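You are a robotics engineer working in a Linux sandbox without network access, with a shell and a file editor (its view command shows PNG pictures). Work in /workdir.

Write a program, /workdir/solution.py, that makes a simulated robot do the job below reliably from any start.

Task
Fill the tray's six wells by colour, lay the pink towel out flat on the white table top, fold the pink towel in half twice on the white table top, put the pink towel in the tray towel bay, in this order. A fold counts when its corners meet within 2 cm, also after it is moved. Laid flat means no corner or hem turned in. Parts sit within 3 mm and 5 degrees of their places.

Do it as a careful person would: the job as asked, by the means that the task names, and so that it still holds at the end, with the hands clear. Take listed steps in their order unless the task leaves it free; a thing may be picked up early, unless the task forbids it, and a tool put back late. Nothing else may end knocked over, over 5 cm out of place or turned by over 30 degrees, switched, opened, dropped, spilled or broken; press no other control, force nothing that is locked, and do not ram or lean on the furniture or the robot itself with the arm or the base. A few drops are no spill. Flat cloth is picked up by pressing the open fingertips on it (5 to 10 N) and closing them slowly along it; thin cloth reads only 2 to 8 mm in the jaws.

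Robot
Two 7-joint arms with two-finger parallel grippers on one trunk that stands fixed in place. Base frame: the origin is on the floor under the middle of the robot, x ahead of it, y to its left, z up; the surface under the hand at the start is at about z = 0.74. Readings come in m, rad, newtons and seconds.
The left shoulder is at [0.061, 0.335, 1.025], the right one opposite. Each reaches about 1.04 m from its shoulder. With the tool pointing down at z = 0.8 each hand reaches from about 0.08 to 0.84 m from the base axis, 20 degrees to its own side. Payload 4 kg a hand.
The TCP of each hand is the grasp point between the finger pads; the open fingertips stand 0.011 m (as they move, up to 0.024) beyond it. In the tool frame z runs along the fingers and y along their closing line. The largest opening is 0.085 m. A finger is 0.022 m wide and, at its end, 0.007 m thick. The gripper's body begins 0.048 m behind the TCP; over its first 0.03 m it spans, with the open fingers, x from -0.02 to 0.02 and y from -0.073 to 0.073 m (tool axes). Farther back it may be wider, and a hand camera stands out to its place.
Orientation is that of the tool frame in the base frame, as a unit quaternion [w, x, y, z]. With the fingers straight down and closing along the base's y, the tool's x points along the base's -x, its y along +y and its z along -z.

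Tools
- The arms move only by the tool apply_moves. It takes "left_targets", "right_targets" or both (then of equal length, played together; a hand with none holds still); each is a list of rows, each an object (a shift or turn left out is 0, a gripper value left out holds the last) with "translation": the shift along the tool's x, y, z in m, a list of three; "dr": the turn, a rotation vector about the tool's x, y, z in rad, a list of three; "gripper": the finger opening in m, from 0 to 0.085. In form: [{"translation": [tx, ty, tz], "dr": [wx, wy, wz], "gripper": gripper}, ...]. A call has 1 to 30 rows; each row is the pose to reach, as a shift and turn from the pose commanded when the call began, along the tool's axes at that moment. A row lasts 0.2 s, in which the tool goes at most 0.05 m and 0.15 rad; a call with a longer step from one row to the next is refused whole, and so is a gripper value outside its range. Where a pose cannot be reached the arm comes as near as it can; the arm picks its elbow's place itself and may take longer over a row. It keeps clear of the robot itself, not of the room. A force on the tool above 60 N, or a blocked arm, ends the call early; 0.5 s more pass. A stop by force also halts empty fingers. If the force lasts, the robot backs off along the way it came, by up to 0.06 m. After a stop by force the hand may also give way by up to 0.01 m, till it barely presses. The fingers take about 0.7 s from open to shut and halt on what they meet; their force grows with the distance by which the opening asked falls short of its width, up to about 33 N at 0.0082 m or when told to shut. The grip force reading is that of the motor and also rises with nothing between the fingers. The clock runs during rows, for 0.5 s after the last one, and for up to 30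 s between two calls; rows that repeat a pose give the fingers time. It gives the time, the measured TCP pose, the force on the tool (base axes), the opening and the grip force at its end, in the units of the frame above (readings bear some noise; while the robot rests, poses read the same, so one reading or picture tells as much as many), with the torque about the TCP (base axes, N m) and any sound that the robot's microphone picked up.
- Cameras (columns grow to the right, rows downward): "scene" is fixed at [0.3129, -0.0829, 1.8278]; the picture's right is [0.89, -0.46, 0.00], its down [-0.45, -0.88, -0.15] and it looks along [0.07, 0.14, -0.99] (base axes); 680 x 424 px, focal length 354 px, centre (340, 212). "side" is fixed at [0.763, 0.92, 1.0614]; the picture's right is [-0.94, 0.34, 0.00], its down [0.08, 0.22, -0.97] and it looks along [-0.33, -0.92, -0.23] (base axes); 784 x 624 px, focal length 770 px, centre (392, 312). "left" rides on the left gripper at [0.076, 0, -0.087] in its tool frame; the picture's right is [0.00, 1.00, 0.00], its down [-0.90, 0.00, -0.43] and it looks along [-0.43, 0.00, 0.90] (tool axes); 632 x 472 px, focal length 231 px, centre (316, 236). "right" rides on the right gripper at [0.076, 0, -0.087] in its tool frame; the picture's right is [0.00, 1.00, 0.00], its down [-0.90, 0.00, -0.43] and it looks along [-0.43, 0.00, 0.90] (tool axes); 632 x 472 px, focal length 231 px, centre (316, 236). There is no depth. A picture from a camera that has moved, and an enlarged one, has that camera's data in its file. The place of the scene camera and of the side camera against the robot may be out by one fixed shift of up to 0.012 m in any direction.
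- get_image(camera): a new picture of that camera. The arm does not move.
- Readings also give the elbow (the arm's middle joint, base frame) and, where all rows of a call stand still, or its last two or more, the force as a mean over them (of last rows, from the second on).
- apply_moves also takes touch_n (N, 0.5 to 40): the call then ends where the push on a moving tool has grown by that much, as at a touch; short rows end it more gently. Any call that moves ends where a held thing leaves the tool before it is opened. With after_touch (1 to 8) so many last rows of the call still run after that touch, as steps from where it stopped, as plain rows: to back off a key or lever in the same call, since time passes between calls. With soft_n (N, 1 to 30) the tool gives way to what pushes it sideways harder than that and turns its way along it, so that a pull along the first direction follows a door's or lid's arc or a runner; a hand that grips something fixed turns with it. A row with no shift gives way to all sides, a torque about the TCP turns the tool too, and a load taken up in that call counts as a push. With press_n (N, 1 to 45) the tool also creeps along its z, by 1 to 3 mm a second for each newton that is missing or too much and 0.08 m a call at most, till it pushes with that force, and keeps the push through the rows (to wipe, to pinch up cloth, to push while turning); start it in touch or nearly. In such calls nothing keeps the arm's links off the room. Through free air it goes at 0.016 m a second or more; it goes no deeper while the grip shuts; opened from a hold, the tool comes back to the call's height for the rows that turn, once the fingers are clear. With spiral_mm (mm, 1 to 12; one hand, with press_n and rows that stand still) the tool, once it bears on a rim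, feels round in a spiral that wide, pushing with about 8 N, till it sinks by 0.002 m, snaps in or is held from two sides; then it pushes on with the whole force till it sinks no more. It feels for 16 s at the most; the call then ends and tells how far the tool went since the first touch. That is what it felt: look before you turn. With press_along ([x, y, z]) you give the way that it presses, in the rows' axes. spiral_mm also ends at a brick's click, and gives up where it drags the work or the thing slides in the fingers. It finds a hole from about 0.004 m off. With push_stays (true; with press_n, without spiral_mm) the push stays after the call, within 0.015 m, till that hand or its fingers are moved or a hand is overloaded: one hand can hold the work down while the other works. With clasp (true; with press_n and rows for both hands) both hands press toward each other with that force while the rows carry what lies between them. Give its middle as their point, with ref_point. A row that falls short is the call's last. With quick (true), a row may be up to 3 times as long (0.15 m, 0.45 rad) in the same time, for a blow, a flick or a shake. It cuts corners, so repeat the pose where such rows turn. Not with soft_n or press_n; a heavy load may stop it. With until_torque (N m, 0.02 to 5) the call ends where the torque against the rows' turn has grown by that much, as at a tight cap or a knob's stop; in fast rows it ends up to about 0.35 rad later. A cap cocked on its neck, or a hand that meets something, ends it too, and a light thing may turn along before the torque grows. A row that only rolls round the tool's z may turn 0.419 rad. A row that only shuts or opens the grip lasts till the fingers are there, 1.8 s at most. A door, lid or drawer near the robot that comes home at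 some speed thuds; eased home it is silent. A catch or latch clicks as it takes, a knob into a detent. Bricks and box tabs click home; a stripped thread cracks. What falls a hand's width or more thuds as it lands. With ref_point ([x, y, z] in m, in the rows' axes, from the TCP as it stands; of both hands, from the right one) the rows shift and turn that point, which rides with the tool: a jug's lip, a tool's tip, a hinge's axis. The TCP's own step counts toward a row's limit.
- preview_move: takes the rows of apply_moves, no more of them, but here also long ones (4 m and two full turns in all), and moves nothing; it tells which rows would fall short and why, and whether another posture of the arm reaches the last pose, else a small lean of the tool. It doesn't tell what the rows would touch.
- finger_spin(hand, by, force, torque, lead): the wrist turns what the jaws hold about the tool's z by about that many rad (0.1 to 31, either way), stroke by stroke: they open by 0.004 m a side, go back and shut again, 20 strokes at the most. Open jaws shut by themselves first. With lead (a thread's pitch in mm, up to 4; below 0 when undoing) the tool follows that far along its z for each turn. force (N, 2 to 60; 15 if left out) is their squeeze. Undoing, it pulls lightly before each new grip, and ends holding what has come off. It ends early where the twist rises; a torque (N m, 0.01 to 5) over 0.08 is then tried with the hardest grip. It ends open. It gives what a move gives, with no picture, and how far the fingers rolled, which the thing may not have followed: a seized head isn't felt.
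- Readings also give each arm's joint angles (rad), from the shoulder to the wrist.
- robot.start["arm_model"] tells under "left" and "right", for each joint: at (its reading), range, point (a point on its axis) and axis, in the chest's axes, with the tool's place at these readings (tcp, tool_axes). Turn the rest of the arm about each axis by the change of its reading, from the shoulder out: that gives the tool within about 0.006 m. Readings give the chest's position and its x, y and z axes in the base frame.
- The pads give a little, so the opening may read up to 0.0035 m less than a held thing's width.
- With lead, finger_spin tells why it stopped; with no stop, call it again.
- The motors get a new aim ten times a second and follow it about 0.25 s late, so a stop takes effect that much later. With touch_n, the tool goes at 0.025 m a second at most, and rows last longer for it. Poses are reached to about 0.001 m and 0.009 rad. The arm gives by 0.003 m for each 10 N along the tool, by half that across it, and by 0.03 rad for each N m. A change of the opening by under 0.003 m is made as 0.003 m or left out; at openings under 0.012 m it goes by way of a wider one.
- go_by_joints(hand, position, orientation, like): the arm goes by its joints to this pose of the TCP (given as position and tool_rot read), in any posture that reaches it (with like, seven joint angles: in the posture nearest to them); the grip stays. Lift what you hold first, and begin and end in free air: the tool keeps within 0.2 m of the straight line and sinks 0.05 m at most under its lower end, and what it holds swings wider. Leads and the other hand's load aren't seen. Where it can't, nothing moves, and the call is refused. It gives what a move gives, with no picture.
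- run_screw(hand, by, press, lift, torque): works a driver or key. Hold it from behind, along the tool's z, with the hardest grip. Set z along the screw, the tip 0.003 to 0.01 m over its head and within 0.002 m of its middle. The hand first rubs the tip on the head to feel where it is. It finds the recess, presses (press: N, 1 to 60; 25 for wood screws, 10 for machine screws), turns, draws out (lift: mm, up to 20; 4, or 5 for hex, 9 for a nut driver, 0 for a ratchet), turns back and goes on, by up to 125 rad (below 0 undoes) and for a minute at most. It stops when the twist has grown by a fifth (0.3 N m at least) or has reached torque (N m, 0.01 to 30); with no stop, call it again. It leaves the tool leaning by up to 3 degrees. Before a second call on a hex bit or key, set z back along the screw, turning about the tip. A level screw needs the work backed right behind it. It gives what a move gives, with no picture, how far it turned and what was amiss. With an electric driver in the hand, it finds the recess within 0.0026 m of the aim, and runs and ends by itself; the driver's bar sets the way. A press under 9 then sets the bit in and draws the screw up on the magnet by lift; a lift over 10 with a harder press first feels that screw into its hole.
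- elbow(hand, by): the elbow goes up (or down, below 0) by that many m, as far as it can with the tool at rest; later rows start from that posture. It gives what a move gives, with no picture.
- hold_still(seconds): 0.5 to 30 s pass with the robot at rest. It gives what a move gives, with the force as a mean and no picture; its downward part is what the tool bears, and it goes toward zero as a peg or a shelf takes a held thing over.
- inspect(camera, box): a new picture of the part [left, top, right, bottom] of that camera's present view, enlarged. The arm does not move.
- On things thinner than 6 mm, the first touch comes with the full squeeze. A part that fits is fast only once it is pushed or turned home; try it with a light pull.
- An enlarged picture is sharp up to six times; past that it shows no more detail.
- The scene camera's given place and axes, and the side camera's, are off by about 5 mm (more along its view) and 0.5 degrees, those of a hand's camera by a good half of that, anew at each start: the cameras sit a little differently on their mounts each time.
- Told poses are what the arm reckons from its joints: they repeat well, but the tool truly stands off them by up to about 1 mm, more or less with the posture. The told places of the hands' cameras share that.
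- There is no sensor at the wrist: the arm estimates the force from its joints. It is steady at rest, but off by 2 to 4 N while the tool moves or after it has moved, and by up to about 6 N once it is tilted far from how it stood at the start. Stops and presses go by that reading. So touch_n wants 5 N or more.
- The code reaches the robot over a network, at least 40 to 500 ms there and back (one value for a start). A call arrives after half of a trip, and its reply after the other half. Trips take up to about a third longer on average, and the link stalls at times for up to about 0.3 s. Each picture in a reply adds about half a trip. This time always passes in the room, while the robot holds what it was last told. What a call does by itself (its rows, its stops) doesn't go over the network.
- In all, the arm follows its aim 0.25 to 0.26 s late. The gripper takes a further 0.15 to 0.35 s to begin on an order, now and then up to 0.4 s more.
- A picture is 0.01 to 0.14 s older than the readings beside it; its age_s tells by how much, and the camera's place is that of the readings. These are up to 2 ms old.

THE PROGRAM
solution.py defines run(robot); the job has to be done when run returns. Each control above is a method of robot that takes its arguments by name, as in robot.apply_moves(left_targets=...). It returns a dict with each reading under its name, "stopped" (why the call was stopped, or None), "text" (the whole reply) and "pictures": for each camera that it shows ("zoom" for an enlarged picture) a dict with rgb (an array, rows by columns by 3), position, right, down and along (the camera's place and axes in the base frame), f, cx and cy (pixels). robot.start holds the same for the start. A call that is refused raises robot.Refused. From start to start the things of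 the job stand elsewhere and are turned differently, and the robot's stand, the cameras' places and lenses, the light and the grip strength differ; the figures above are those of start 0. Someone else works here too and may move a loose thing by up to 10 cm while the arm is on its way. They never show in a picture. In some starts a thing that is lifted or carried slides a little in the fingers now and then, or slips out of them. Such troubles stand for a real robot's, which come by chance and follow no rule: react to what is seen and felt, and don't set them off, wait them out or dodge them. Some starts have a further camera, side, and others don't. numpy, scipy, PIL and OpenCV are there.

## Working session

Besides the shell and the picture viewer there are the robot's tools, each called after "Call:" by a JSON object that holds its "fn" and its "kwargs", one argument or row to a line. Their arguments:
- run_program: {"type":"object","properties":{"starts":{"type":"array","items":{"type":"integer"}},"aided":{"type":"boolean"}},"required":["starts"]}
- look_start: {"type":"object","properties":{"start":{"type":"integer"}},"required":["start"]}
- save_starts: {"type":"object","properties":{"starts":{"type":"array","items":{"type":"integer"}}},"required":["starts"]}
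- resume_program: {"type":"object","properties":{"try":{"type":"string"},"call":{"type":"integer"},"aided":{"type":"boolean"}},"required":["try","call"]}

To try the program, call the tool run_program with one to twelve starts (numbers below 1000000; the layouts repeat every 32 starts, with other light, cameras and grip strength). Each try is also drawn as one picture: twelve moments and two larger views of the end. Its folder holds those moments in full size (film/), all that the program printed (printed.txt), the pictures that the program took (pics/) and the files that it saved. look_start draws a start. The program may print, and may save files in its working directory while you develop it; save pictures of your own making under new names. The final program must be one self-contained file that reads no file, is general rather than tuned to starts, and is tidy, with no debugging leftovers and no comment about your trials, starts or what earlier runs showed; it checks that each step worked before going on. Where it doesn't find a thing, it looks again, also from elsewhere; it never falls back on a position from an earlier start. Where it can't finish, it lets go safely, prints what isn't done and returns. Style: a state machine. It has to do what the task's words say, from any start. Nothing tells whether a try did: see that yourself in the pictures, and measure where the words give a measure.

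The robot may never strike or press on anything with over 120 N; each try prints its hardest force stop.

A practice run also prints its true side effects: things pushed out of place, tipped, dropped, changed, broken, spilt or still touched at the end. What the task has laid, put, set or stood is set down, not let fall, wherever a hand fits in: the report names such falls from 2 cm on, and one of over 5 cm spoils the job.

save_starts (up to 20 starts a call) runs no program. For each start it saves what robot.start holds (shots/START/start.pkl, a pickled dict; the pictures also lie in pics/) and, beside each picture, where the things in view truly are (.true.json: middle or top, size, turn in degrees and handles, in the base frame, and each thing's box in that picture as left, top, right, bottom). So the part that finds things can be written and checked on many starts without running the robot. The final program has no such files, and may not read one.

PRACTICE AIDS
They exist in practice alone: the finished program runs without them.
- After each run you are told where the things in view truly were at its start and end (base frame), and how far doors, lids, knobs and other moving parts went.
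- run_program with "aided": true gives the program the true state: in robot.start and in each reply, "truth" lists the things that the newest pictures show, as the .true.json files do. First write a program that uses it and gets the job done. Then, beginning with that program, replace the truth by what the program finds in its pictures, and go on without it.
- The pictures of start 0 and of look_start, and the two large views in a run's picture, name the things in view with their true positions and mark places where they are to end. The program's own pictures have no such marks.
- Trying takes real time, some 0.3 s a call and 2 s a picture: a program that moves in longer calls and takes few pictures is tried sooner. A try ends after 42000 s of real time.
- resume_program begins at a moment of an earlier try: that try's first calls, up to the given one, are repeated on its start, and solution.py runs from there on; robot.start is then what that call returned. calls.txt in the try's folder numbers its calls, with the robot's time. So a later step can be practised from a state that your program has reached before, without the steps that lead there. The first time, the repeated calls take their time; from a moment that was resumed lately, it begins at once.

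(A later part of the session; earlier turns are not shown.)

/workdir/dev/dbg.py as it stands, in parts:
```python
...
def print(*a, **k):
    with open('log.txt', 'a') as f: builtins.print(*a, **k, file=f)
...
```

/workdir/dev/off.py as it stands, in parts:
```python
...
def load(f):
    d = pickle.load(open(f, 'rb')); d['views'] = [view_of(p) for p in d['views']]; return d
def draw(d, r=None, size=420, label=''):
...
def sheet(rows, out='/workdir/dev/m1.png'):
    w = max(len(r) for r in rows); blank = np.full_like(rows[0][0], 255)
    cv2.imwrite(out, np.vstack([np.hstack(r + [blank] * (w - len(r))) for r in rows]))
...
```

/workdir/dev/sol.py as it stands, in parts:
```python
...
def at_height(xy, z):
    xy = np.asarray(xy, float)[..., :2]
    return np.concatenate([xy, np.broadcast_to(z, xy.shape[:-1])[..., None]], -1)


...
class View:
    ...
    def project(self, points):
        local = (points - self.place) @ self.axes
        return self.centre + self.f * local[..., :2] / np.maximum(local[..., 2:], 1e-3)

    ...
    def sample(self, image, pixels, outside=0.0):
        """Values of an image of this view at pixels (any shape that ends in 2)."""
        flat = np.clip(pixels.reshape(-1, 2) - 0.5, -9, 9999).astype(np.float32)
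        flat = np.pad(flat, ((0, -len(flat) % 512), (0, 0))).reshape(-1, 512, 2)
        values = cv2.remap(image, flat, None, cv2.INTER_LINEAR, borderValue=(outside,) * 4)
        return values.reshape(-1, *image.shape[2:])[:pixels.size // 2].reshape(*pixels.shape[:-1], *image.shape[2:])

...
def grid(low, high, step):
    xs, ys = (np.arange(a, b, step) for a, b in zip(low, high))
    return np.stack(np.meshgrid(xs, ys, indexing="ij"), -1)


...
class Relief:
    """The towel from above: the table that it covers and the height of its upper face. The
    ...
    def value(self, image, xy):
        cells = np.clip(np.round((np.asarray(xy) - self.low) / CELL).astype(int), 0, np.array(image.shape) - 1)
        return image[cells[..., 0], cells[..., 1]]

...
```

```bash
cd /workdir/runs; for s in 35 37 40 42 49 51; do echo "== $s"; grep -B12 -A2 "match corners: a corner" 076_start$s/log.txt | cut -c1-230; done
```

```text
== 35
   HOOK left 2 true-guess [-4.   2.2] z 0.749 found-true [array([ 3.6, -0.2]), array([15.2, -3.8])]
   KEEP 28 corner call 649 0.49
   HOOK right 2 true-guess [  1.  -39.8] z 0.747 found-true [array([-6.6, 46.6])]
   VISION MISS
[1082.5] == match corners purple
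[1096.4] pinched {'left': 0.0023, 'right': 0.002} {'left': np.float64(-1.0), 'right': np.float64(1.5)}
   TELL pinched1 656 Tr 568 -292 12 Tl 597 14 16 Bl 613 25 2 Br 593 -275 10 | 597 2 w2.3 593 -262 w2.0
   KEEP 29 corner call 660 0.45
   HOOK left 1 true-guess [2.8 9. ] z 0.744 found-true [array([4. , 0.6])]
   KEEP 30 corner call 663 0.45
   HOOK right 1 true-guess [ -3.4 -50.9] z 0.825 found-true []
   VISION MISS
match corners: a corner of the towel is not where it should be
[1098.7] == put down purple
[1106.2] == look at towel purple
== 37
[ 665.5] right camera [-1.2461 -2.3764  0.    ]
[ 665.5] == compare corners purple
   KEEP 13 corner call 336 0.51
   HOOK left 2 true-guess [-0.6 -1.6] z 0.746 found-true [array([1.8, 0.4])]
   KEEP 14 corner call 339 0.51
   HOOK right 2 true-guess [-1.4  0.5] z 0.743 found-true [array([3.4, 1.5])]
[ 675.8] == match corners purple
[ 690.2] pinched {'left': 0.0044, 'right': 0.0036} {'left': np.float64(-0.9), 'right': np.float64(0.5)}
   TELL pinched1 345 Tr 587 -188 18 Tl 592 109 9 Bl 598 120 2 Br 588 -191 2 | 590 104 w4.4 587 -176 w3.6
   KEEP 15 corner call 349 0.41
   HOOK left 1 true-guess [  1.6 -36.5] z 0.805 found-true []
   VISION MISS
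match corners: a corner of the towel is not where it should be
[ 692.9] == put down purple
[ 700.8] == look at towel purple
== 40
   KEEP 31 corner call 591 0.51
   HOOK right 2 true-guess [-0.1  4.4] z 0.75 found-true [array([ 2.5, -4.8])]
[ 914.5] pairs [[-2.1888 13.003 ]
 [19.4112 -9.403 ]]
[ 914.5] == match corners purple
[ 924.8] pinched {'left': 0.0031, 'right': 0.0037} {'left': np.float64(-1.0), 'right': np.float64(-0.5)}
   TELL pinched1 597 Tr 600 -243 21 Tl 612 55 6 Bl 622 74 3 Br 600 -230 11 | 611 40 w3.1 599 -237 w3.7
   KEEP 32 corner call 601 0.42
   HOOK left 1 true-guess [-4.3 12.1] z 0.743 found-true [array([0.3, 0.7])]
   KEEP 33 corner call 604 0.42
   HOOK right 1 true-guess [-23.5 -48.4] z 0.825 found-true []
   VISION MISS
match corners: a corner of the towel is not where it should be
[ 926.8] == put down purple
[ 932.9] == look at towel purple
== 42
   KEEP 38 corner call 580 0.52
   HOOK right 2 true-guess [0.2 2.3] z 0.743 found-true [array([ 3.8, -0.7])]
[ 898.8] pairs [[ 5.2565  9.4726]
 [16.8565 -7.0726]]
[ 898.8] == match corners purple
[ 910.0] pinched {'left': 0.0029, 'right': 0.0043} {'left': np.float64(0.5), 'right': np.float64(-0.2)}
   TELL pinched1 586 Tr 594 -193 4 Tl 603 110 18 Bl 605 124 2 Br 593 -184 12 | 603 95 w2.9 593 -184 w4.3
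   KEEP 39 corner call 590 0.43
   HOOK left 1 true-guess [-9.3  6.6] z 0.743 found-true [array([ 0.9, -0.2])]
   KEEP 40 corner call 593 0.43
   HOOK right 1 true-guess [-15.7 -51.1] z 0.824 found-true []
   VISION MISS
match corners: a corner of the towel is not where it should be
[ 912.1] == put down purple
[ 919.4] == look at towel purple
== 49
   KEEP 24 corner call 517 0.51
   HOOK left 2 true-guess [-1.5  0.3] z 0.753 found-true [array([-0.1,  1.7]), array([15.1, -1.5])]
   KEEP 25 corner call 520 0.51
   HOOK right 2 true-guess [-12.3   4.4] z 0.753 found-true [array([-0.1, -0.4])]
[ 831.5] == match corners purple
[ 844.7] pinched {'left': 0.003, 'right': 0.0033} {'left': np.float64(0.1), 'right': np.float64(1.4)}
   TELL pinched1 527 Tr 596 -224 21 Tl 599 70 8 Bl 601 87 4 Br 601 -214 2 | 599 56 w3.0 596 -210 w3.3
   KEEP 26 corner call 531 0.44
   HOOK left 1 true-guess [-1.9 11.3] z 0.744 found-true [array([1.1, 0.7])]
   KEEP 27 corner call 534 0.44
   HOOK right 1 true-guess [-10.8 -46.6] z 0.815 found-true []
   VISION MISS
match corners: a corner of the towel is not where it should be
[ 846.8] == put down purple
[ 854.6] == look at towel purple
== 51
[ 674.3] right camera [-0.0269 -2.7999  0.    ]
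[ 674.3] == compare corners purple
   KEEP 16 corner call 421 0.52
   HOOK left 2 true-guess [-0.9  0.7] z 0.748 found-true [array([ 0.5, -0.3])]
   KEEP 17 corner call 424 0.52
   HOOK right 2 true-guess [-2.7  0.1] z 0.753 found-true [array([0.3, 0.7])]
[ 682.7] == match corners purple
[ 695.2] pinched {'left': 0.0043, 'right': 0.0029} {'left': np.float64(0.9), 'right': np.float64(-0.6)}
   TELL pinched1 431 Tr 586 -239 19 Tl 590 64 1 Bl 587 66 2 Br 594 -237 2 | 586 56 w4.3 586 -225 w2.9
   KEEP 18 corner call 435 0.43
   HOOK left 1 true-guess [ -4.9 -48.7] z 0.815 found-true []
   VISION MISS
match corners: a corner of the towel is not where it should be
[ 697.2] == put down purple
[ 703.5] == look at towel purple
```

```bash
cd /workdir/dev; cat src/20_vision.py; cat util.py | head -60; cat t25.py
```

```text
# ------------------------------------------------------------------ the cameras

# Hue (degrees) and saturation of the log colour ratios, after white balance: the range
# of the hue, then the least saturation where a gloss pales it, the usual least and the most.
COLOURS = {"green": (135, 205, 0.12, 0.22, 9.0), "orange": (44, 68, 0.30, 0.74, 9.0),
           "red": (4, 42, 0.30, 0.66, 9.0), "blue": (215, 264, 0.12, 0.30, 9.0),
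           "purple": (266, 325, 0.12, 0.21, 9.0), "wood": (60, 88, 0.30, 0.36, 0.88),
           "pink": (-14, 38, 0.14, 0.19, 0.72)}


def colour_terms(rgb, white):
    """Hue, saturation and log brightness of pixels, against the table's white."""
    r, g, b = np.moveaxis(np.log((rgb + 2.0) / (white + 2.0)), -1, 0)
    across, along = r - g, 1.155 * ((r + g) / 2 - b)
    return (np.degrees(np.arctan2(along, across)) + 30) % 360 - 30, np.hypot(across, along), (r + g + b) / 3


def has_colour(terms, colour, pale=False):
    hue, saturation, brightness = terms
    if colour == "black":
        return (brightness < (-0.7 if pale else -0.9)) & (saturation < (0.42 if pale else 0.36))
    hue_from, hue_to, palest, least, most = COLOURS[colour]
    return (hue > hue_from) & (hue < hue_to) & (saturation > (palest if pale else least)) & (saturation < most)


class View:
    """One picture with its camera. mount is the camera's own small shift and turn."""

    def __init__(self, picture, white, mount=np.zeros(6)):
        self.rgb = cv2.GaussianBlur(picture["rgb"].astype(np.float32), (0, 0), 0.8)
        self.height, self.width = self.rgb.shape[:2]
        self.f = picture["f"]
        self.centre = np.array([picture["cx"], picture["cy"]], float)
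        self.told_place = np.array(picture["position"], float)
        self.told_axes = np.array([picture["right"], picture["down"], picture["along"]], float).T
        self.white = white
        self.hidden = np.zeros((self.height, self.width), np.uint8)
        self.remount(mount)

    def remount(self, mount):
        self.place = self.told_place + self.told_axes @ mount[:3]
        self.axes = self.told_axes @ turn_about(mount[3:])

    def project(self, points):
        local = (points - self.place) @ self.axes
        return self.centre + self.f * local[..., :2] / np.maximum(local[..., 2:], 1e-3)

    def rays(self, pixels):
        return at_height((pixels - self.centre) / self.f, 1.0) @ self.axes.T

    def on_level(self, pixels, z):
        rays = self.rays(pixels)
        return self.place + rays * (z - self.place[2]) / np.minimum(rays[..., 2:], -1e-3)

    def sample(self, image, pixels, outside=0.0):
        """Values of an image of this view at pixels (any shape that ends in 2)."""
        flat = np.clip(pixels.reshape(-1, 2) - 0.5, -9, 9999).astype(np.float32)
        flat = np.pad(flat, ((0, -len(flat) % 512), (0, 0))).reshape(-1, 512, 2)
        values = cv2.remap(image, flat, None, cv2.INTER_LINEAR, borderValue=(outside,) * 4)
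        return values.reshape(-1, *image.shape[2:])[:pixels.size // 2].reshape(*pixels.shape[:-1], *image.shape[2:])

    def sees(self, pixels):
        return self.sample(self.hidden, pixels, outside=255) == 0

    def covered_by(self, pieces, margin=0):
        """The pixels that convex pieces in front of the camera take up."""
        covered = np.zeros((self.height, self.width), np.uint8)
        for piece in pieces:
            hull = cv2.convexHull(np.clip(self.project(piece), -2e4, 2e4).astype(np.int32))
            cv2.fillConvexPoly(covered, hull, 255)
            if margin:
                cv2.polylines(covered, [hull], True, 255, 2 * margin)
        return covered

    def hide(self, pieces, margin=0):
        """Marks what convex pieces take up as not to be used."""
        self.hidden |= self.covered_by(pieces, margin)

    def without(self, pieces):
        """A copy of the view in which convex pieces are hidden too."""
        view = copy.copy(self)
        view.hidden = self.hidden | self.covered_by(pieces, 2)
        return view

    def hide_hand(self, pose, opening):
        for box in hand_boxes(opening)[:-1]:
            corners = np.array(list(itertools.product(*np.maximum(box, [-1, -1, -0.09]).T)))
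            points = pose.xyz + corners @ pose.rot.T
            if ((points - self.place) @ self.axes[:, 2]).min() > 0.005:
                self.hide([points], margin=round(self.f * 0.015))

    def terms(self):
        return colour_terms(self.rgb, self.white)

    def mask(self, colour):
        return (has_colour(self.terms, colour) & (self.hidden == 0)).astype(np.float32)

    def balance(self, table_z):
        """Takes the white from the bare table, where enough of it is in view."""
        pixels = np.stack(np.meshgrid(np.arange(4, self.width, 8), np.arange(4, self.height, 8)), -1) + 0.5
        ground = self.on_level(pixels, table_z)
        rgb = self.sample(self.rgb, pixels)
        bare = self.sees(pixels) & (np.abs(ground[..., 0] - 0.58) < 0.3) & (np.abs(ground[..., 1]) < 0.45)
        if self.white is None:
            pale = bare & (rgb.max(-1) < 1.45 * rgb.min(-1))
            pale = rgb[pale] if pale.sum() > 50 else rgb.reshape(-1, 3)
            redness = np.log((pale[:, 0] + 2) / (pale[:, 1] + 2))
            self.white = np.median(pale[redness < np.percentile(redness, 15) + 0.1], 0)
        _, saturation, brightness = colour_terms(rgb, self.white)
        bare &= (saturation < 0.15) & (brightness > -0.6)
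        if bare.mean() > 0.12:
            self.white = np.median(rgb[bare], 0)

    def edges(self, colour, pixels, normals, reach):
        """Looks along the outward normals for the edge at which the colour ends. Returns how
        far from the pixels that is, whether an edge was found, and whether one could be."""
        half = max(2, round(self.f / 200))
        steps = np.arange(-reach - half - 1, reach + half + 2)
        line = pixels[:, None] + steps[:, None] * normals[:, None]
        aside = left_of(normals)[:, None] * half / 4
        rgb = sum(self.sample(self.rgb, line + k * aside) for k in range(-2, 3)) / 5
        seen = self.sees(line)
        coloured = np.cumsum(has_colour(colour_terms(rgb, self.white), colour, pale=True), 1)
        slope = norm(np.gradient(rgb, axis=1))
        at = np.arange(half + 1, len(steps) - half - 1)
        inside = (coloured[:, at - 1] - coloured[:, at - half - 1]) / half
        outside = (coloured[:, at + half + 1] - coloured[:, at + 1]) / half
        peak = (slope[:, at] >= slope[:, at - 1]) & (slope[:, at] > slope[:, at + 1]) & seen[:, at]
        quality = peak * slope[:, at] / (slope[:, at] + 4) * inside * (1 - 0.6 * outside)
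        best = (quality * np.exp(-(steps[at] / reach) ** 2)).argmax(1)
        rows = np.arange(len(pixels))
        before, top, after = (slope[rows, at[best] + k] for k in (-1, 0, 1))
        offset = steps[at[best]] + 0.5 * (after - before) / np.maximum(2 * top - before - after, 1e-6)
        return offset, quality[rows, best] > 0.17, seen[:, len(steps) // 2]


class Eyes:
    """Takes pictures with the hand cameras and the scene camera."""

    def __init__(self, robot, arms):
        self.robot, self.arms = robot, arms
        self.table_z = TABLE_Z
        self.mount = {h: np.zeros(6) for h in (*HANDS, "scene")}
        self.whole = {}

    def _view(self, camera, picture):
        view = View(picture, self.whole[camera].white if camera in self.whole else None, self.mount[camera])
        if camera in HANDS:
            view.hide_hand(self.arms.pose(camera), self.arms.width(camera))
        return view

    def look(self, camera):
        view = self._view(camera, self.robot.get_image(camera=camera)["pictures"][camera])
        view.balance(self.table_z)
        self.whole[camera] = view
        return view

    def facing(self, xy, distance, leans=((0.0, 0.0),)):
        """Poses of the left hand that have a place in the middle of what its camera sees past the
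        fingers, one for each lean, and leant further all alike if the arm's reach calls for it."""
        outward = unit(xy - self.arms.shoulder["left"][:2])
        yaw = nearest_turn(math.pi, self.arms.middle_yaw("left", xy))
        for extra in sorted(np.arange(-0.4, 0.9, 0.04), key=abs):
            poses = [Pose(at_height(xy, self.table_z), yaw, lean + extra * outward) for lean in leans]
            poses = [pose.but(by=-pose.rot @ [0.076 - 0.09 * distance, 0.0, distance - 0.087]) for pose in poses]
            if all(self.arms.reaches("left", pose) for pose in poses):
                return poses
        raise Setback("the left hand cannot look there")

    def close_up(self, whole, camera, points, margin=12):
        """An enlarged picture of the points, from where the whole view was taken."""
        pixels = whole.project(np.asarray(points).reshape(-1, 3))
        size = np.array([whole.width, whole.height])
        span = size * np.clip(((np.ptp(pixels, axis=0) + 2 * margin) / size).max(), 1 / 5, 1)
        corner = np.clip((pixels.min(0) + pixels.max(0) - span) / 2, 0, size - span)
        box = [int(v) for v in (*corner, *(corner + span))]
        return self._view(camera, self.robot.inspect(camera=camera, box=box)["pictures"]["zoom"])


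def resample(outline, count):
    """Evenly spaced places on a closed polygon: the edge each lies on and how far along it."""
    lengths = norm(np.roll(outline, -1, 0) - outline)
    ends = np.cumsum(lengths)
    at = (np.arange(count) + 0.5) / count * ends[-1]
    edge = np.searchsorted(ends, at)
    return edge, 1 - (ends[edge] - at) / lengths[edge]


def silhouette(view, pieces, covers=(), count=110):
    """Points on the outline of convex pieces, clear of those that only cover them, and the
    outline's normals in the picture."""
    pixels = [view.project(p).astype(np.float32) for p in (*pieces, *covers)]
    hulls = [cv2.convexHull(p, returnPoints=False)[:, 0] for p in pixels]
    points, normals = [], []
    for k, (piece, flat, hull) in enumerate(zip(pieces, pixels, hulls)):
        edge, share = resample(flat[hull], count // len(pieces))
        a, b = hull[edge], np.roll(hull, -1)[edge]
        point = piece[a] + share[:, None] * (piece[b] - piece[a])
        normal = left_of(unit(flat[b] - flat[a]))
        normal *= np.sign(((flat[a] - flat[hull].mean(0)) * normal).sum(1, keepdims=True))
        free = [all(cv2.pointPolygonTest(pixels[j][hulls[j]], tuple(p), True) < -2
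                    for j in range(len(pixels)) if j != k) for p in view.project(point).tolist()]
        points.append(point[free])
        normals.append(normal[free])
    return np.vstack(points), np.vstack(normals)


def fit_outline(views, outline, foot, rot, freedoms, reach):
    """Shifts and turns a rigid thing till its outline lies on the edges of its colours.

    outline(view, foot, rot) lists (colour, points, normals); each of the freedoms is a shift
    and a turn about the foot, as large as the doubt in it; reach is how far off the
    outline may be at first. Returns the new foot and rot and the share that fits."""
    freedoms = np.asarray(freedoms, float)
    per_metre = np.mean([view.f / norm(foot - view.place) for view in views])
    fine = max(0.6, 0.00025 * per_metre)
    amounts = np.zeros(len(freedoms))
    fitting = 0.0
    for scale in (1.0, 1.0, 0.6, 0.35, 0.2, 0.1, 0.0):
        search = max(3, round(scale * reach * per_metre), round(4 * fine))
        twist = amounts @ freedoms
        origin = foot + twist[:3]
        slopes, offsets, visible = [], [], 0
        outlines = [(view, *piece) for view in views for piece in outline(view, origin, turn_about(twist[3:]) @ rot)]
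        for view, colour, points, normals in outlines:
            if len(points):
                pixels = view.project(points)
                offset, found, seen = view.edges(colour, pixels, normals, search)
                moved = points + 0.01 * (freedoms[:, None, :3] + np.cross(freedoms[:, None, 3:], points - origin))
                slopes.append((100 * (view.project(moved) - pixels) * normals).sum(-1).T[found])
                offsets.append(offset[found])
                visible += seen.sum()
        if sum(map(len, offsets)) < 8:
            return foot, rot, 0.0
        slopes, offsets = np.vstack(slopes), np.concatenate(offsets)
        step = np.zeros(len(freedoms))
        for width in np.geomspace(max(fine, search / 2), max(fine, search / 6), 4):
            weights = 0.25 / width ** 2 / (1 + ((offsets - slopes @ step) / width) ** 2) ** 2
            step = np.linalg.solve((slopes.T * weights) @ slopes + np.eye(len(step)),
                                   (slopes.T * weights) @ offsets - amounts)
        amounts = amounts + step
        fitting = (np.abs(offsets - slopes @ step) < 2.5 * fine).sum() / max(visible, 20)
    twist = amounts @ freedoms
    return foot + twist[:3], turn_about(twist[3:]) @ rot, fitting


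def shifts(directions, doubt):
    return [np.r_[np.asarray(d) * doubt, 0, 0, 0] for d in directions]


def turns(axes, doubt, pivot=np.zeros(3)):
    """Freedoms to turn about a pivot, which is given from the foot."""
    return [np.r_[np.cross(pivot, a), a] * doubt for a in axes]


LEVEL = np.eye(3)[:2]

import json,cv2,numpy as np,pickle,glob
np.set_printoptions(precision=4,suppress=True,linewidth=200)
def load(p):
    p=p.replace('.png','')
    d=json.load(open(p+'.json'))
    d={k:(np.array(v) if isinstance(v,list) else v) for k,v in d.items()}
    d['rgb']=cv2.imread(p+'.png')[...,::-1].copy()
    return d
def proj(c,P):
    d=np.asarray(P)-c['position']; z=d@c['along']
    return np.stack([c['cx']+c['f']*(d@c['right'])/z,c['cy']+c['f']*(d@c['down'])/z],-1)
def rect(c,x0,x1,y0,y1,z,res):
    xs=np.arange(x1,x0,-res);ys=np.arange(y1,y0,-res)
    X,Y=np.meshgrid(xs,ys,indexing='ij')
    uv=proj(c,np.stack([X,Y,X*0+z],-1)).astype(np.float32)-0.5
    return cv2.remap(c['rgb'],uv[...,0],uv[...,1],cv2.INTER_LINEAR)
def save(n,rgb): cv2.imwrite(n,np.ascontiguousarray(rgb[...,::-1]))
from off import *
size=int(sys.argv[1]); ims=[]
for a in sys.argv[2:]:
    run,ks=a.split(':')
    for k in ks.split(','):
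        f=glob.glob('../runs/%s/k%02d_relief.pkl'%(run,int(k)))
        if f: ims.append(draw(load(f[0]),size=size,label=run.split('start')[1]+'/'+k)[0])
n=max(1,1500//size); sheet([ims[i:i+n] for i in range(0,len(ims),n)])
```

```bash
cd /workdir/dev; cat off.py; cat sp.py; python3 - <<'EOF'
import pickle,glob,numpy as np
np.set_printoptions(precision=3,suppress=True,linewidth=200)
for k in range(21,30):
    f=glob.glob('../runs/076_start43/k%02d_relief.pkl'%k)
    if not f: continue
    d=pickle.load(open(f[0],'rb')); t=d['truth']['pink towel']
    print(k,t['lies_open'],(np.array(t['own_corners'])*1000-[0,0,740]).round().tolist())
print({k:v for k,v in t.items()})
EOF
```

```text
import pickle, glob, sys
import sol
from sol import *
sol.note = lambda *a: None
def view_of(p):
    v = View(p, p['white']); v.raw = p['rgb']; v.hidden = np.unpackbits(p['hidden'])[:v.height * v.width].reshape(v.height, v.width) * np.uint8(255); return v
def load(f):
    d = pickle.load(open(f, 'rb')); d['views'] = [view_of(p) for p in d['views']]; return d
def draw(d, r=None, size=420, label=''):
    r = r or Relief(d['views'], d['low'], d['high'], 0.74)
    places = grid(r.middle - 0.25, r.middle + 0.25, 0.5 / size)[:size, :size]
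    v = d['views'][0]
    rgb = v.sample(v.rgb, v.project(at_height(places, 0.746)))[..., ::-1]
    rgb = np.clip(rgb * 190 / v.white[::-1], 0, 255).astype(np.uint8)
    col = cv2.applyColorMap(np.clip(r.value(r.height, places) / 0.045 * 255, 0, 255).astype(np.uint8), cv2.COLORMAP_TURBO)
    col[~r.value(r.covered, places)] = 255
    rgb, col = (np.ascontiguousarray(x[::-1, ::-1]) for x in (rgb, col))
    def px(xy): q = (r.middle + 0.25 - np.asarray(xy)[:2]) * size / 0.5; return int(q[1]), int(q[0])
    for p in r.outline[r.is_hem]: cv2.circle(rgb, px(p), 1, (255, 0, 0), -1)
    for c in r.corners: cv2.circle(rgb, px(c.xy), 7, (0, 255, 255), 2)
    pairs = r.hem_pairs()
    if pairs: cv2.line(rgb, px(pairs[0][0].xy), px(pairs[0][1].xy), (0, 0, 0), 2)
    t = d['truth'].get('pink towel')
    if t:
        for k, c in enumerate(t['own_corners']):
            for im in (rgb, col): cv2.circle(im, px(c), 3, (0, 160, 0), -1)
        label += ' %d%%' % (100 * t['lies_open'])
    cv2.putText(rgb, label + (' FLAT' if r.lies_flat() else ''), (4, 14), 0, .5, (0, 0, 0), 1)
    return rgb, col
def sheet(rows, out='/workdir/dev/m1.png'):
    w = max(len(r) for r in rows); blank = np.full_like(rows[0][0], 255)
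    cv2.imwrite(out, np.vstack([np.hstack(r + [blank] * (w - len(r))) for r in rows]))
if __name__ == '__main__':
    size = int(sys.argv[1]); both = sys.argv[2] == 'b'; rows = []
    for run in sys.argv[3:]:
        ims = [draw(load(f), size=size, label=run.split('start')[-1] + '/' + f.split('/')[-1][1:3]) for f in sorted(glob.glob(run + '/k*_relief.pkl'))[:9]]
        if ims:
            rows.append([i[0] for i in ims])
            if both: rows.append([i[1] for i in ims])
    sheet(rows)
import re,sys,glob
for f in sorted(sum([glob.glob(p+'/log.txt') for p in sys.argv[1:]],[])):
    out=[]
    for l in open(f):
        m=re.search(r'relief \[.*\] area ([\d.]+) corners (\d)',l)
        if m: out.append('%d/%s'%(float(m[1])*1000,m[2]))
        m=re.search(r'\] (one|two) .*(True|False)',l)
        if m: out.append(m[1][0].upper() if m[2]=='True' else m[1][0])
        m=re.search(r'pinched (\{.*?\})',l)
        if m and out and out[-1] in 'oOtT': out[-1]+=','.join('%.0f'%(v*1000) for v in eval(m[1]).values())
        if '== first fold' in l: out.append('FOLD')
        if re.match(r'spread by',l): out.append('!')
    print(f.split('/')[0][4:],' '.join(out)[:420])
21 0.85 [[371.0, -35.0, 3.0], [638.0, -51.0, 12.0], [653.0, -294.0, 3.0], [360.0, -306.0, 8.0]]
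22 0.94 [[626.0, -92.0, 5.0], [662.0, -324.0, 15.0], [355.0, -345.0, 3.0], [363.0, -44.0, 9.0]]
23 0.98 [[649.0, -38.0, 3.0], [630.0, -349.0, 14.0], [324.0, -337.0, 3.0], [358.0, -38.0, 10.0]]
24 0.99 [[663.0, -43.0, 3.0], [643.0, -351.0, 8.0], [335.0, -341.0, 3.0], [373.0, -35.0, 12.0]]
25 0.97 [[648.0, -25.0, 7.0], [644.0, -332.0, 13.0], [331.0, -329.0, 3.0], [358.0, -22.0, 12.0]]
26 0.99 [[647.0, -27.0, 6.0], [649.0, -337.0, 8.0], [336.0, -337.0, 3.0], [358.0, -29.0, 11.0]]
{'name': 'pink towel', 'centre': [0.491, -0.179, 0.743], 'corners': [[0.35, -0.034, 0.759], [0.336, -0.337, 0.743], [0.649, -0.337, 0.748], [0.647, -0.027, 0.746]], 'top_z': 0.759, 'own_corners': [[0.647, -0.027, 0.746], [0.649, -0.337, 0.748], [0.336, -0.337, 0.743], [0.358, -0.029, 0.751]], 'lies_open': 0.99}
```

```bash
cd /workdir/dev; cat > t26.py <<'EOF'
from off import *
rows=[]
for k in (23,24,25,26):
    d=load(glob.glob('../runs/076_start43/k%02d_relief.pkl'%k)[0]); c=np.array(d['truth']['pink towel']['own_corners'])[3]
    r=[]
    for v in d['views']:
        places=grid(c[:2]-0.05,c[:2]+0.05,0.0004)[:250,:250]
        rgb=v.sample(v.raw.astype(np.float32),v.project(at_height(places,0.746)))[::-1,::-1,::-1]
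        r.append(np.ascontiguousarray(np.clip(rgb*190/v.white[::-1],0,255).astype(np.uint8)))
    rows.append(r)
sheet([rows[0]+rows[1],rows[2]+rows[3]])
EOF
python3 t26.py; grep -n "flat?\|\] two\|\] one" ../runs/076_start43/log.txt | tail -14 | cut -c1-250
```

```text
229:[ 959.8] flat? [224.8571 315.0211 232.5334 298.7983] 34.7514 31.3808 [-0.2074 -0.1747 -0.4539 -0.3325] 0.182 0.6411
231:[ 959.8] two {'left': (array([ 0.6555, -0.0954,  0.7684]), -5.07, array([ 0.1123, -0.0423])), 'right': (array([ 0.6009, -0.2896,  0.7686]), -4.75, array([-0.,  0.]))} [-1. -0.] True
236:[ 994.6] flat? [243.4983 285.2078 294.92   293.1837] 26.9051 29.5435 [-0.2655 -0.3131 -0.3353 -0.4103] 0.1545 0.601
238:[ 994.6] two {'left': (array([ 0.4333, -0.0302,  0.7672]), -3.18, array([ 0.3498, -0.0132])), 'right': (array([ 0.6301, -0.0563,  0.7682]), -3.29, array([-0.1682,  0.0247]))} [-1. -0.] False
243:[1032.2] flat? [261.794  300.512  298.0787 309.204 ] 31.0298 2.0707 [-0.1147 -0.5398 -0.256  -0.2491] 0.0444 0.7357
245:[1032.2] two {'left': (array([ 0.356 , -0.119 ,  0.7686]), -4.71, array([0., 0.])), 'right': (array([ 0.3627, -0.3289,  0.7686]), -4.68, array([0., 0.]))} [1. 0.] False
250:[1072.0] flat? [314.1651 299.7622 299.9142 305.6061] 11.9573 3.4062 [-0.0971 -0.1886 -0.2205 -0.174 ] 0.0071 0.8929
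252:[1072.0] two {'left': (array([ 0.642 , -0.0495,  0.7686]), -4.76, array([-0.,  0.])), 'right': (array([ 0.6252, -0.3375,  0.7686]), -1.63, array([-0.,  0.]))} [-1. -0.] True
260:[1106.8] flat? [308.199  299.1842 305.3157 307.2896] 13.1564 2.6112 [ 0.0314 -0.2137 -0.2936 -0.2154] 0.0081 0.9058
262:[1106.8] two {'left': (array([ 0.6535, -0.0747,  0.7682]), -4.79, array([-0.0131, -0.1695])), 'right': (array([ 0.6359, -0.3352,  0.7686]), -1.52, array([ 0., -0.]))} [-1. -0.] False
267:[1145.5] flat? [308.1835 299.4905 306.4524 313.8242] 13.4154 5.1469 [ 0.0989 -0.1632 -0.2404 -0.1993] 0.0064 0.8887
269:[1145.5] two {'left': (array([ 0.6385, -0.0458,  0.7686]), -4.87, array([-0.,  0.])), 'right': (array([ 0.6408, -0.3171,  0.7686]), -1.59, array([-0.,  0.]))} [-1. -0.] False
274:[1181.7] flat? [308.9067 298.4363 306.523  311.9922] 14.1785 2.1702 [ 0.061  -0.2144 -0.2249 -0.1737] 0.0054 0.9126
276:[1181.7] two {'left': (array([ 0.641 , -0.0417,  0.7686]), -4.67, array([ 0., -0.])), 'right': (array([ 0.643 , -0.3197,  0.7686]), -1.58, array([-0.,  0.]))} [-1. -0.] False
```

View /workdir/dev/m1.png

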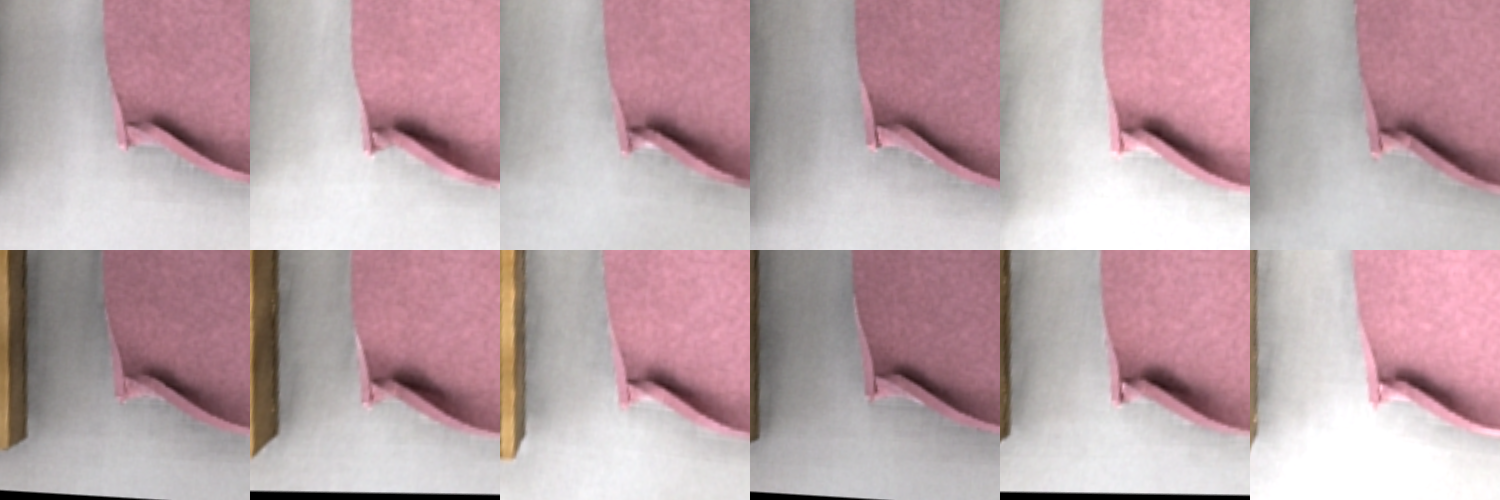

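```bash
cd /workdir/runs; python3 ../dev/sp.py '076_*' '075_*'
```

```text
start32 37/0 o4 35/1 O4 70/2 t4,3 87/2 T2,3 99/4 FOLD 21/0 26/1 O2 42/1 O2 50/1 o4 46/1 O4 53/0 t4,3 90/3 T2,4 100/4 FOLD
start34 
start36 38/0 o4 55/2 t0,4 ! 57/2 t0,5 ! 58/2 t4,5 60/0 t3,4 86/1 t4,4 99/4 FOLD 22/0 22/0 o4 47/0 t4,4 81/1 t0,4 97/4 FOLD
start38 37/1 O4 57/3 t3,5 98/4 T3,4 ! 31/0 o5 34/2 T5,4 66/1 t0,4 ! 73/2 T0,4 99/3 t0,3 96/3 T3,4 98/4 T3,4 98/3 T0,5 98/4 T0,4 ! 98/3 T4,0 ! 99/4 T3,4 97/4 T4,4 99/2 T4,4 98/4 T4,4 98/3 T0,3 98/3 T0,3 98/3 T4,3 98/2 t4,3 97/3 T3,3 99/4 T0,6
start41 38/1 O4 46/1 t3,4 76/2 T4,4 99/4 FOLD 19/0 21/0 o0 22/0 o4 29/1 O4
start44 37/1 O4 42/1 O4 39/0 o4 48/2 O4 45/0 o5 45/1 t3,4 73/2 t5,3 98/4 FOLD 20/0 32/0 o5 56/0 o4 40/1 t5,3
start46 34/1 O3 42/1 O4 46/0 o0 ! 46/0 o4 40/1 O4 48/1 O4 44/0 o4 45/1 O3 53/1 t3,4 88/2 T3,4 97/3 T4,3 98/4 T4,4 99/3 FOLD
start48 37/1 O5 52/1 t4,3 100/4 FOLD 21/0 28/1 O8 56/3 t0,3 ! 59/3 t0,3 ! 62/3 T4,3 78/2 t0,3 ! 86/4 t4,3 98/3 FOLD 43/1 t4,0 ! 43/2 T4,2 37/0 o5 41/0 o4 43/1 O3
start52 37/1 O3 ! 22/0 o2 45/0 o0 ! 46/1 O2 45/0 o3 41/1 O4 48/0 o4 35/2 O4 44/1 O4 49/0 o4 47/1 t3,2 53/0 t3,3 88/1 t4,3 97/3 T4,4 100/3 FOLD 49/0 T4,3 101/4 FOLD
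start55 35/1 O ! 35/1 o4 52/2 t ! 52/2 O4 52/0 o4 42/1 t4,3 ! 50/1 t4,3 56/2 T0,3 ! 59/2 t0,4 95/4 T ! 95/4 t ! 95/4 t4,5 ! 67/2 T ! 67/2 t2,2 ! 31/0 o3 39/0 o3 66/1 t4,3 65/2 T ! 65/2 o4 ! 33/1 t2,4 ! 30/1 t0,3 ! 30/1 O4 62/1 t3,4
start56 37/1 O3 37/1 O3 40/0 o4 43/1 O4 46/1 t4,4 76/2 t3,4 96/4 FOLD 27/0 29/1 O4 49/3 T3,4 100/4 FOLD 24/0 30/1 O3 45/2 t3,4 89/3 T0,6 ! 91/3 T4,3 99/4 FOLD
start60 39/1 O3 ! 24/0 o6 31/0 o2 38/1 t4,4 48/1 t3,4 99/3 T4,4 98/3 FOLD 19/0 24/1 O3 41/0 o4 47/1 t4,2 57/0 o3 52/2 t4,4 76/3 T4,4 99/4 FOLD
start33 37/1 O2 ! 24/0 o7 40/0 o4 52/2 T4,4 80/3 T4,0 ! 84/2 t3,4 93/3 T3,3 100/4 FOLD 24/0 t3,3 62/2 T4,4 99/4 FOLD 22/0 t4,6 26/0 o0
start35 36/1 O2 34/0 o3 42/0 o4 45/1 t4,2 69/1 t4,0 ! 71/2 t3,0 83/1 t4,4 80/2 T4,2 91/4 T4,3 99/4 FOLD 33/1 O2 ! 29/2 O4 33/0 o4
start37 38/1 O6 42/0 o4 47/2 t4,0 ! 49/2 O3 50/1 O4 53/2 t4,3 66/3 T3,4 100/4 FOLD 76/4 T4,3 100/4 FOLD 23/0 t12,6 39/0 o4 43/0 o7 35/1 O5
start39 28/0 o4 41/0 o3 40/1 O4 46/1 t3,3 51/0 t0,3 ! 52/1 t4,4 96/2 T3,6 99/4 FOLD 49/0 T5,4 100/4 FOLD 22/0 t0,3 ! 23/0 o8 26/0 o5 51/1 O3 50/1 O4 47/0 o7 43/2 O3 39/1 O7
start40 38/1 O4 39/0 o2 36/0 o4 41/2 T4,3 40/1 O4 45/0 o3 35/0 o5 34/1 O2 50/0 o4 47/1 O2 42/0 o4 34/0 o4 55/1 t4,3 85/2 T4,2 ! 28/1 t3,4 71/1 t0,4 99/4 FOLD 54/1 t2,0 ! 65/3 T3,2 100/4 FOLD
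start42 36/1 O4 53/1 t4,4 71/2 T3,3 99/4 FOLD 50/0 T5,6 49/0 o0 38/1 O3 60/1 t3,3 94/2 T4,4 ! 43/1 O3 50/1 t4,4 85/2 T4,3 99/3 FOLD 48/2 T4,4 100/4 FOLD 23/0 t3,5 35/1 O3
start43 37/1 O4 37/0 o4 44/1 t0,5 ! 48/1 t0,4 ! 54/2 O4 49/1 t4,4 79/3 t0,3 ! 84/3 O3 43/1 O4 49/2 O4 61/1 O3 41/0 o4 46/2 t3,0 37/1 O4 47/1 O4 58/2 t3,3 74/3 O3 55/0 t4,4 78/2 T2,3 84/1 t4,4 93/1 t4,4 97/3 T0,2 ! 98/3 t3,2 98/3 t3,3 99/3 t3,3
start45 32/0 o3 ! 19/0 o0 ! 19/0 o4 39/1 t3,4 86/3 T3,3 100/4 FOLD 24/0 o7 31/0 o5 44/1 O4 44/1 O4 45/0 o4 34/0 o4 47/2 t4,4 38/3 T4,3 92/2 t4,4 99/4 FOLD
start47 37/1 O4 42/1 O4 47/2 T4,2 99/4 FOLD 22/0 t4,5 26/0 o4 43/1 O4 43/1 O5 38/0 o0 ! 38/0 o7 40/1 O4 36/1 O3 47/1 O5 56/2 t4,4 65/2 T5,4 75/4 T4,5 99/4 FOLD 26/0 t3,6 43/1 O4 63/2 t4,3 !
start49 35/0 o4 59/1 t2,0 ! 61/1 O4 40/1 O4 44/1 O4 46/2 O4 47/1 O4 50/1 t4,4 72/2 t0,4 ! 77/3 t0,3 85/3 T4,4 100/3 FOLD 45/2 T4,2 86/2 T4,4 99/4 FOLD 24/0 t6,5 35/0 o4 46/1 O3
start50 36/1 O2 45/1 O2 45/1 O3 56/2 t4,3 72/3 T3,3 100/4 FOLD 21/0 t0,6 ! 23/0 o6 33/0 o0 ! 34/0 o5 32/0 o4 42/1 t4,3
start51 36/1 O4 48/1 t3,5 ! 25/0 o4 44/1 O3 37/1 O3 43/2 O4 40/1 O3 40/2 T3,4 79/2 T3,3 100/3 FOLD 43/2 T4,4 100/3 FOLD 23/0 t6,4 41/1 O4 69/1 t4,2 100/4 FOLD
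```

```bash
cd /workdir/dev; cat src/40_wells.py | sed -n 1,175p
```

```text
# ------------------------------------------------------------------ filling the wells

PAD_DEPTH = 0.012       # from the fingertips to the middle of the hold
APPROACH_GAP = 0.014    # how much wider than a part the jaws are as they come down
RELEASE_GAP = 0.007
SQUEEZES = (0.004, 0.0075)      # by how much the jaws are told to close past a part, first and if that is weak
FIRM_GRIP = 15.0
TILTS = (0.0, -0.15, 0.15, -0.3, 0.3, -0.42)
TRAVEL_HEIGHT = 0.165   # of the TCP over the table; the fingers clear every part


def hold_pose(kind, foot, yaw, tilt):
    """The pose that holds a standing part, tilted about the jaws' closing line."""
    pose = Pose(foot, yaw, tilt * heading(yaw))
    return pose.but(by=UP * kind.grip_at - pose.rot[:, 2] * (tip_length(kind.grip_width) - PAD_DEPTH))


def risk(clearance):
    return 30 * np.exp(-np.minimum(clearance, 0.03) / 0.002)


class Holds:
    """The reachable poses that hold a part at a place, and what each of them risks."""

    def __init__(self, arms, hand, part, gap, others, clutter, any_spin=True):
        kind = part.kind
        middle = arms.middle_yaw(hand, part.foot)
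        first, count = (0.0, 24) if any_spin else (angle_of(part.rot[:, 0]), 2)
        yaws = [nearest_turn(first + 2 * math.pi * k / count, middle) for k in range(count)]
        options = [(tilt, hold_pose(kind, part.foot, yaw, tilt)) for yaw in yaws for tilt in TILTS]
        options = [(tilt, pose) for tilt, pose in options
                   if arms.reaches(hand, pose) and arms.reaches(hand, pose.but(by=UP * 0.06))]
        self.tilts = np.array([tilt for tilt, _ in options])
        self.poses = [pose for _, pose in options]

        def clearances(points):
            points = points[norm((points - part.foot)[:, :2]) < 0.14]
            return np.array([pose.clearance(kind.grip_width + gap, points).min(initial=1.0) for pose in self.poses])
        self.own_cost = (np.abs(self.tilts) + 0.1 * np.array([pose.yaw - middle for pose in self.poses]) ** 2
                         + 0.1 * risk(clearances(clutter)))
        self.risks = {colour: risk(clearances(points)) for colour, points in others.items()}

    def best(self, present, tilt):
        """The cost and the pose of the best hold at a tilt, among the parts that are present."""
        costs = self.own_cost + sum(self.risks[colour] for colour in present if colour in self.risks)
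        costs = np.where(self.tilts == tilt, costs, 1e6)
        return (costs.min(), self.poses[costs.argmin()]) if self.poses else (1e6, None)


class WellFiller:
    """The states that bring the parts to their wells."""

    def __init__(self, arms, eyes):
        self.arms, self.eyes = arms, eyes
        self.hand = "left"
        self.tray = None
        self.loose = {}             # the parts on the table, by colour
        self.seated = {}            # the turn of each part that is in its well
        self.clutter = np.zeros((0, 3))
        self.target = None          # the colour in work
        self.take_at = self.set_at = self.tilt = None
        self.held = None            # the part in the hand, in the tool's frame
        self.insertions = 0         # tried since the part was taken

    # -- looking

    def in_well(self, colour):
        return Part(KINDS[colour], self.tray.seat(colour), self.seated.get(colour, np.eye(3)))

    def lookouts(self):
        """Views of the table from one place after another."""
        for x, y, lean in ((0.42, 0.22, 0.0), (0.66, 0.25, 0.3), (0.50, 0.45, 0.1), (0.52, 0.0, 0.2)):
            yaw = nearest_turn(math.pi, self.arms.middle_yaw(self.hand, (x, y)))
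            pose = Pose((x, y, self.eyes.table_z + 0.33), yaw, (lean, 0.0))
            self.travel(self.arms.leant_into_reach(self.hand, pose))
            yield self.eyes.look(self.hand)

    def travel(self, pose, height=TRAVEL_HEIGHT):
        """Goes up, across and down to a pose."""
        arms, hand, level = self.arms, self.hand, self.eyes.table_z + height

        def path():
            ends = [arms.leant_into_reach(hand, p.but(z=level)) if p.xyz[2] < level else p for p in (arms.aim[hand], pose)]
            across = [arms.leant_into_reach(hand, ends[0].towards(ends[1], k / 6)) for k in range(1, 6)]
            far = norm(pose.xyz - arms.aim[hand].xyz) > 0.1
            return {hand: [ends[0].but(), *(across if far else []), ends[1], pose]}
        arms.cross([hand], path)

    def places_near(self, middle, reach, step=0.004):
        feet = at_height(grid(middle[:2] - reach, middle[:2] + reach, step).reshape(-1, 2), self.eyes.table_z)
        return feet[~self.tray.covers(feet)]

    def locate_tray(self):
        """Finds the tray, and learns from its rings how the hand's camera sits."""
        views = []
        for view in self.lookouts():
            views.append(view)
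            tray = find_tray(views, self.eyes.table_z)
            if tray:
                break
        else:
            raise Setback("the tray is not in sight")
        middle = tray.rings().mean(0)
        views = []
        for turn in (-1.6, 0.0, 1.6):
            pose = Pose(at_height(middle, self.eyes.table_z + TRAVEL_HEIGHT), self.arms.middle_yaw(self.hand, middle) + turn)
            self.travel(self.arms.leant_into_reach(self.hand, pose.but(by=-0.025 * pose.rot[:, 0])))
            views.append(self.eyes.close_up(self.eyes.look(self.hand), self.hand, tray.rings(), margin=25))
        mount, tray, misfit = calibrate(views, tray)
        if misfit > 0.0003:
            raise Setback("the views of the rings do not agree")
        self.eyes.mount[self.hand], self.tray = mount, tray
        note('mount', mount * 1000, misfit, tray.top, 'cam-tcp', (views[-1].told_place - self.arms.pose(self.hand).xyz - self.arms.pose(self.hand).rot @ [.0763, 0, -.087]) * 1000)
        return "survey"

    def follow_tray(self, views):
        """Brings the tray's place up to date; says whether it was seen."""
        for view in views:
            for guess in (self.tray, find_tray([view], self.eyes.table_z, self.tray.wells)):
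                if guess:
                    tray, share = guess.followed(view)
                    if share > 0.5:
                        self.tray = tray
                        return True
        return False

    def survey(self):
        """Finds the parts that are not yet in their wells."""
        views = []
        wanted = [colour for colour in KINDS if colour not in self.seated]
        for view in self.lookouts():
            views.append(view)
            if len(views) > 1:
                self.follow_tray(views)
                for seen in views:
                    self.hide_wells(seen)
                feet = self.places_near(np.array([0.6, 0.15]), np.array([0.38, 0.45]))
                found = {colour: find_standing(views, KINDS[colour], feet) for colour in wanted}
                self.loose = {colour: part for colour, part in found.items() if part}
                if len(self.loose) == len(wanted):
                    break
        note('found', {c: terr(p) for c, p in self.loose.items()})
        self.map_clutter(views)
        return "choose"

    def map_clutter(self, views):
        """Notes where the towel and the wooden things are, to keep the fingers off them."""
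        places = grid((0.2, -0.3), (0.98, 0.6), 0.006).reshape(-1, 2)
        for part in self.loose.values():
            places = places[norm(places - part.foot[:2]) > part.kind.radius + 0.006]
        table_z = self.eyes.table_z
        self.clutter = np.vstack([at_height(places[plan_map(views, colour, places, table_z + seen_at) > 0.7], table_z + top)
                                  for colour, seen_at, top in (("wood", 0.024, 0.024), ("pink", 0.015, 0.04))])

    # -- planning

    def holds(self, colour):
        """The holds on a part where it stands and in its well."""
        loose = {c: part.surface() for c, part in self.loose.items() if c != colour}
        seats = {c: self.in_well(c).surface() for c in KINDS if c != colour}
        nothing = np.zeros((0, 3))
        part = self.loose[colour]
        return (Holds(self.arms, self.hand, part, APPROACH_GAP, loose,
                      np.vstack([self.clutter, *(seats[c] for c in self.seated)]), not part.kind.has_head),
                Holds(self.arms, self.hand, self.in_well(colour), RELEASE_GAP, seats,
                      np.vstack([nothing, *loose.values()])))

    @staticmethod
    def best_transfer(holds, loose, seated):
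        """The cost of the best way to move a part, the poses that take and set it, and their tilt."""
        ways = [(holds[0].best(loose, tilt), holds[1].best(seated, tilt), tilt) for tilt in TILTS]
        take, put, tilt = min(ways, key=lambda way: way[0][0] + way[1][0])
        return take[0] + put[0], take[1], put[1], tilt
```

```bash
cd /workdir/runs; grep "flat?\|\] relief" 075_start38/log.txt | tail -30 | cut -c1-200; cd ../dev; ls ../runs/075_start38/k*relief* | tail -22 | xargs -n1 basename | tr '\n' ' '
```

```text
[ 813.7] relief [ 0.5101 -0.0788] area 0.0964 corners 3
[ 813.7] flat? [307.6874 307.4914 313.0873 297.2703] 18.0225 1.846 [-0.1156 -0.1174 -0.1633 -0.0874] 0.083 0.7261
[ 845.3] relief [ 0.4929 -0.0964] area 0.0984 corners 4
[ 845.3] flat? [308.0496 309.8454 306.7731 310.0214] 7.4288 1.4837 [-0.2023 -0.0814 -0.1928 -0.1501] 0.0681 0.9116
[ 879.0] relief [ 0.4968 -0.0901] area 0.0987 corners 3
[ 879.0] flat? [308.7517 310.7437 302.3216 308.3879] 8.6429 2.1936 [-0.1451 -0.1734 -0.4092 -0.235 ] 0.0642 0.8419
[ 923.4] relief [ 0.511  -0.0845] area 0.0987 corners 4
[ 923.4] flat? [309.2338 307.9827 306.0222 309.6631] 13.97 0.0667 [-0.1397 -0.1909 -0.2642 -0.1351] 0.0497 0.8829
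[ 948.7] relief [ 0.5135 -0.0993] area 0.0986 corners 3
[ 948.7] flat? [311.929  313.2517 292.2895 309.4758] 10.3554 1.8438 [-0.2793 -0.1364 -0.1906 -0.3323] 0.0454 0.8578
[ 977.6] relief [ 0.5152 -0.0883] area 0.0991 corners 4
[ 977.6] flat? [313.4743 309.1862 290.7267 311.7864] 9.4963 1.5726 [-0.3164 -0.229  -0.1159 -0.2879] 0.0321 0.9298
[1009.3] relief [ 0.4838 -0.0851] area 0.0979 corners 4
[1009.3] flat? [313.5745 298.3642 298.7927 309.4818] 7.9691 1.9839 [-0.2412 -0.2413 -0.1974 -0.1968] 0.0636 0.9107
[1039.1] relief [ 0.5051 -0.0902] area 0.0995 corners 2
[1039.1] flat? [308.0498 311.9552 303.2349 313.5795] 14.0787 1.7859 [-0.2295 -0.0407 -0.2502 -0.1834] 0.0705 0.807
[1071.7] relief [ 0.4833 -0.0932] area 0.0986 corners 4
[1071.7] flat? [316.2233 310.3421 299.0315 312.0494] 7.8947 5.8911 [-0.1909 -0.0153 -0.1623 -0.0562] 0.0689 0.8941
[1107.8] relief [ 0.496  -0.0867] area 0.0987 corners 3
[1107.8] flat? [308.0517 310.8115 307.5453 312.3797] 8.0542 0.7817 [-0.147  -0.1658 -0.0796 -0.0909] 0.0642 0.878
[1148.6] relief [ 0.5038 -0.0798] area 0.098 corners 3
[1148.6] flat? [309.7378 303.8274 308.934  313.6117] 6.2674 1.5461 [-0.1347 -0.0496 -0.2242 -0.1024] 0.0681 0.8909
[1190.3] relief [ 0.503  -0.0771] area 0.0983 corners 3
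[1190.3] flat? [310.1069 309.7366 310.8618 307.0546] 6.8193 3.3535 [-0.0142 -0.1669 -0.0794 -0.1712] 0.0692 0.8478
[1224.2] relief [ 0.4989 -0.0785] area 0.0988 corners 2
[1224.2] flat? [308.1597 307.4472 306.9342 312.9748] 7.1611 3.4211 [-0.1343 -0.1264 -0.132  -0.1522] 0.0764 0.7881
[1257.9] relief [ 0.4957 -0.0823] area 0.0978 corners 3
[1257.9] flat? [306.7941 312.1009 311.2122 309.9126] 6.7016 8.5637 [-0.0529 -0.185  -0.0999  0.1276] 0.0639 0.8275
[1291.9] relief [ 0.4914 -0.083 ] area 0.099 corners 4
[1291.9] flat? [312.2196 312.043  307.2616 310.9595] 8.6135 1.1022 [-0.0628 -0.0617 -0.0632 -0.1935] 0.0701 0.9248
k06_relief.pkl k07_relief.pkl k08_relief.pkl k09_relief.pkl k10_relief.pkl k11_relief.pkl k12_relief.pkl k13_relief.pkl k14_relief.pkl k15_relief.pkl k16_relief.pkl k17_relief.pkl k18_relief.pkl k19_relief.pkl k20_relief.pkl k21_relief.pkl k22_relief.pkl k23_relief.pkl k24_relief.pkl k25_relief.pkl k26_relief.pkl k27_relief.pkl 
```

```bash
cd /workdir/dev; cat > t27.py <<'EOF'
from off import *
size=int(sys.argv[1]); a=[];b=[];c=[]
for x in sys.argv[2:]:
    run,ks=x.split(':')
    for k in ks.split(','):
        d=load(glob.glob('../runs/%s/k%02d_relief.pkl'%(run,int(k)))[0]); r=Relief(d['views'], d['low'], d['high'], 0.74)
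        i=draw(d,r,size=size,label=run.split('start')[1]+'/'+k); a.append(i[0]); b.append(i[1])
        places = grid(r.middle - 0.25, r.middle + 0.25, 0.5 / size)[:size, :size]
        c.append(np.ascontiguousarray(cv2.applyColorMap(np.clip(r.value(r.likeness, places)*255,0,255).astype(np.uint8),cv2.COLORMAP_TURBO)[::-1,::-1]))
sheet([a,b,c])
EOF
python3 t27.py 300 075_start38:14,20,23,25,27
```

```text
(no output)
```

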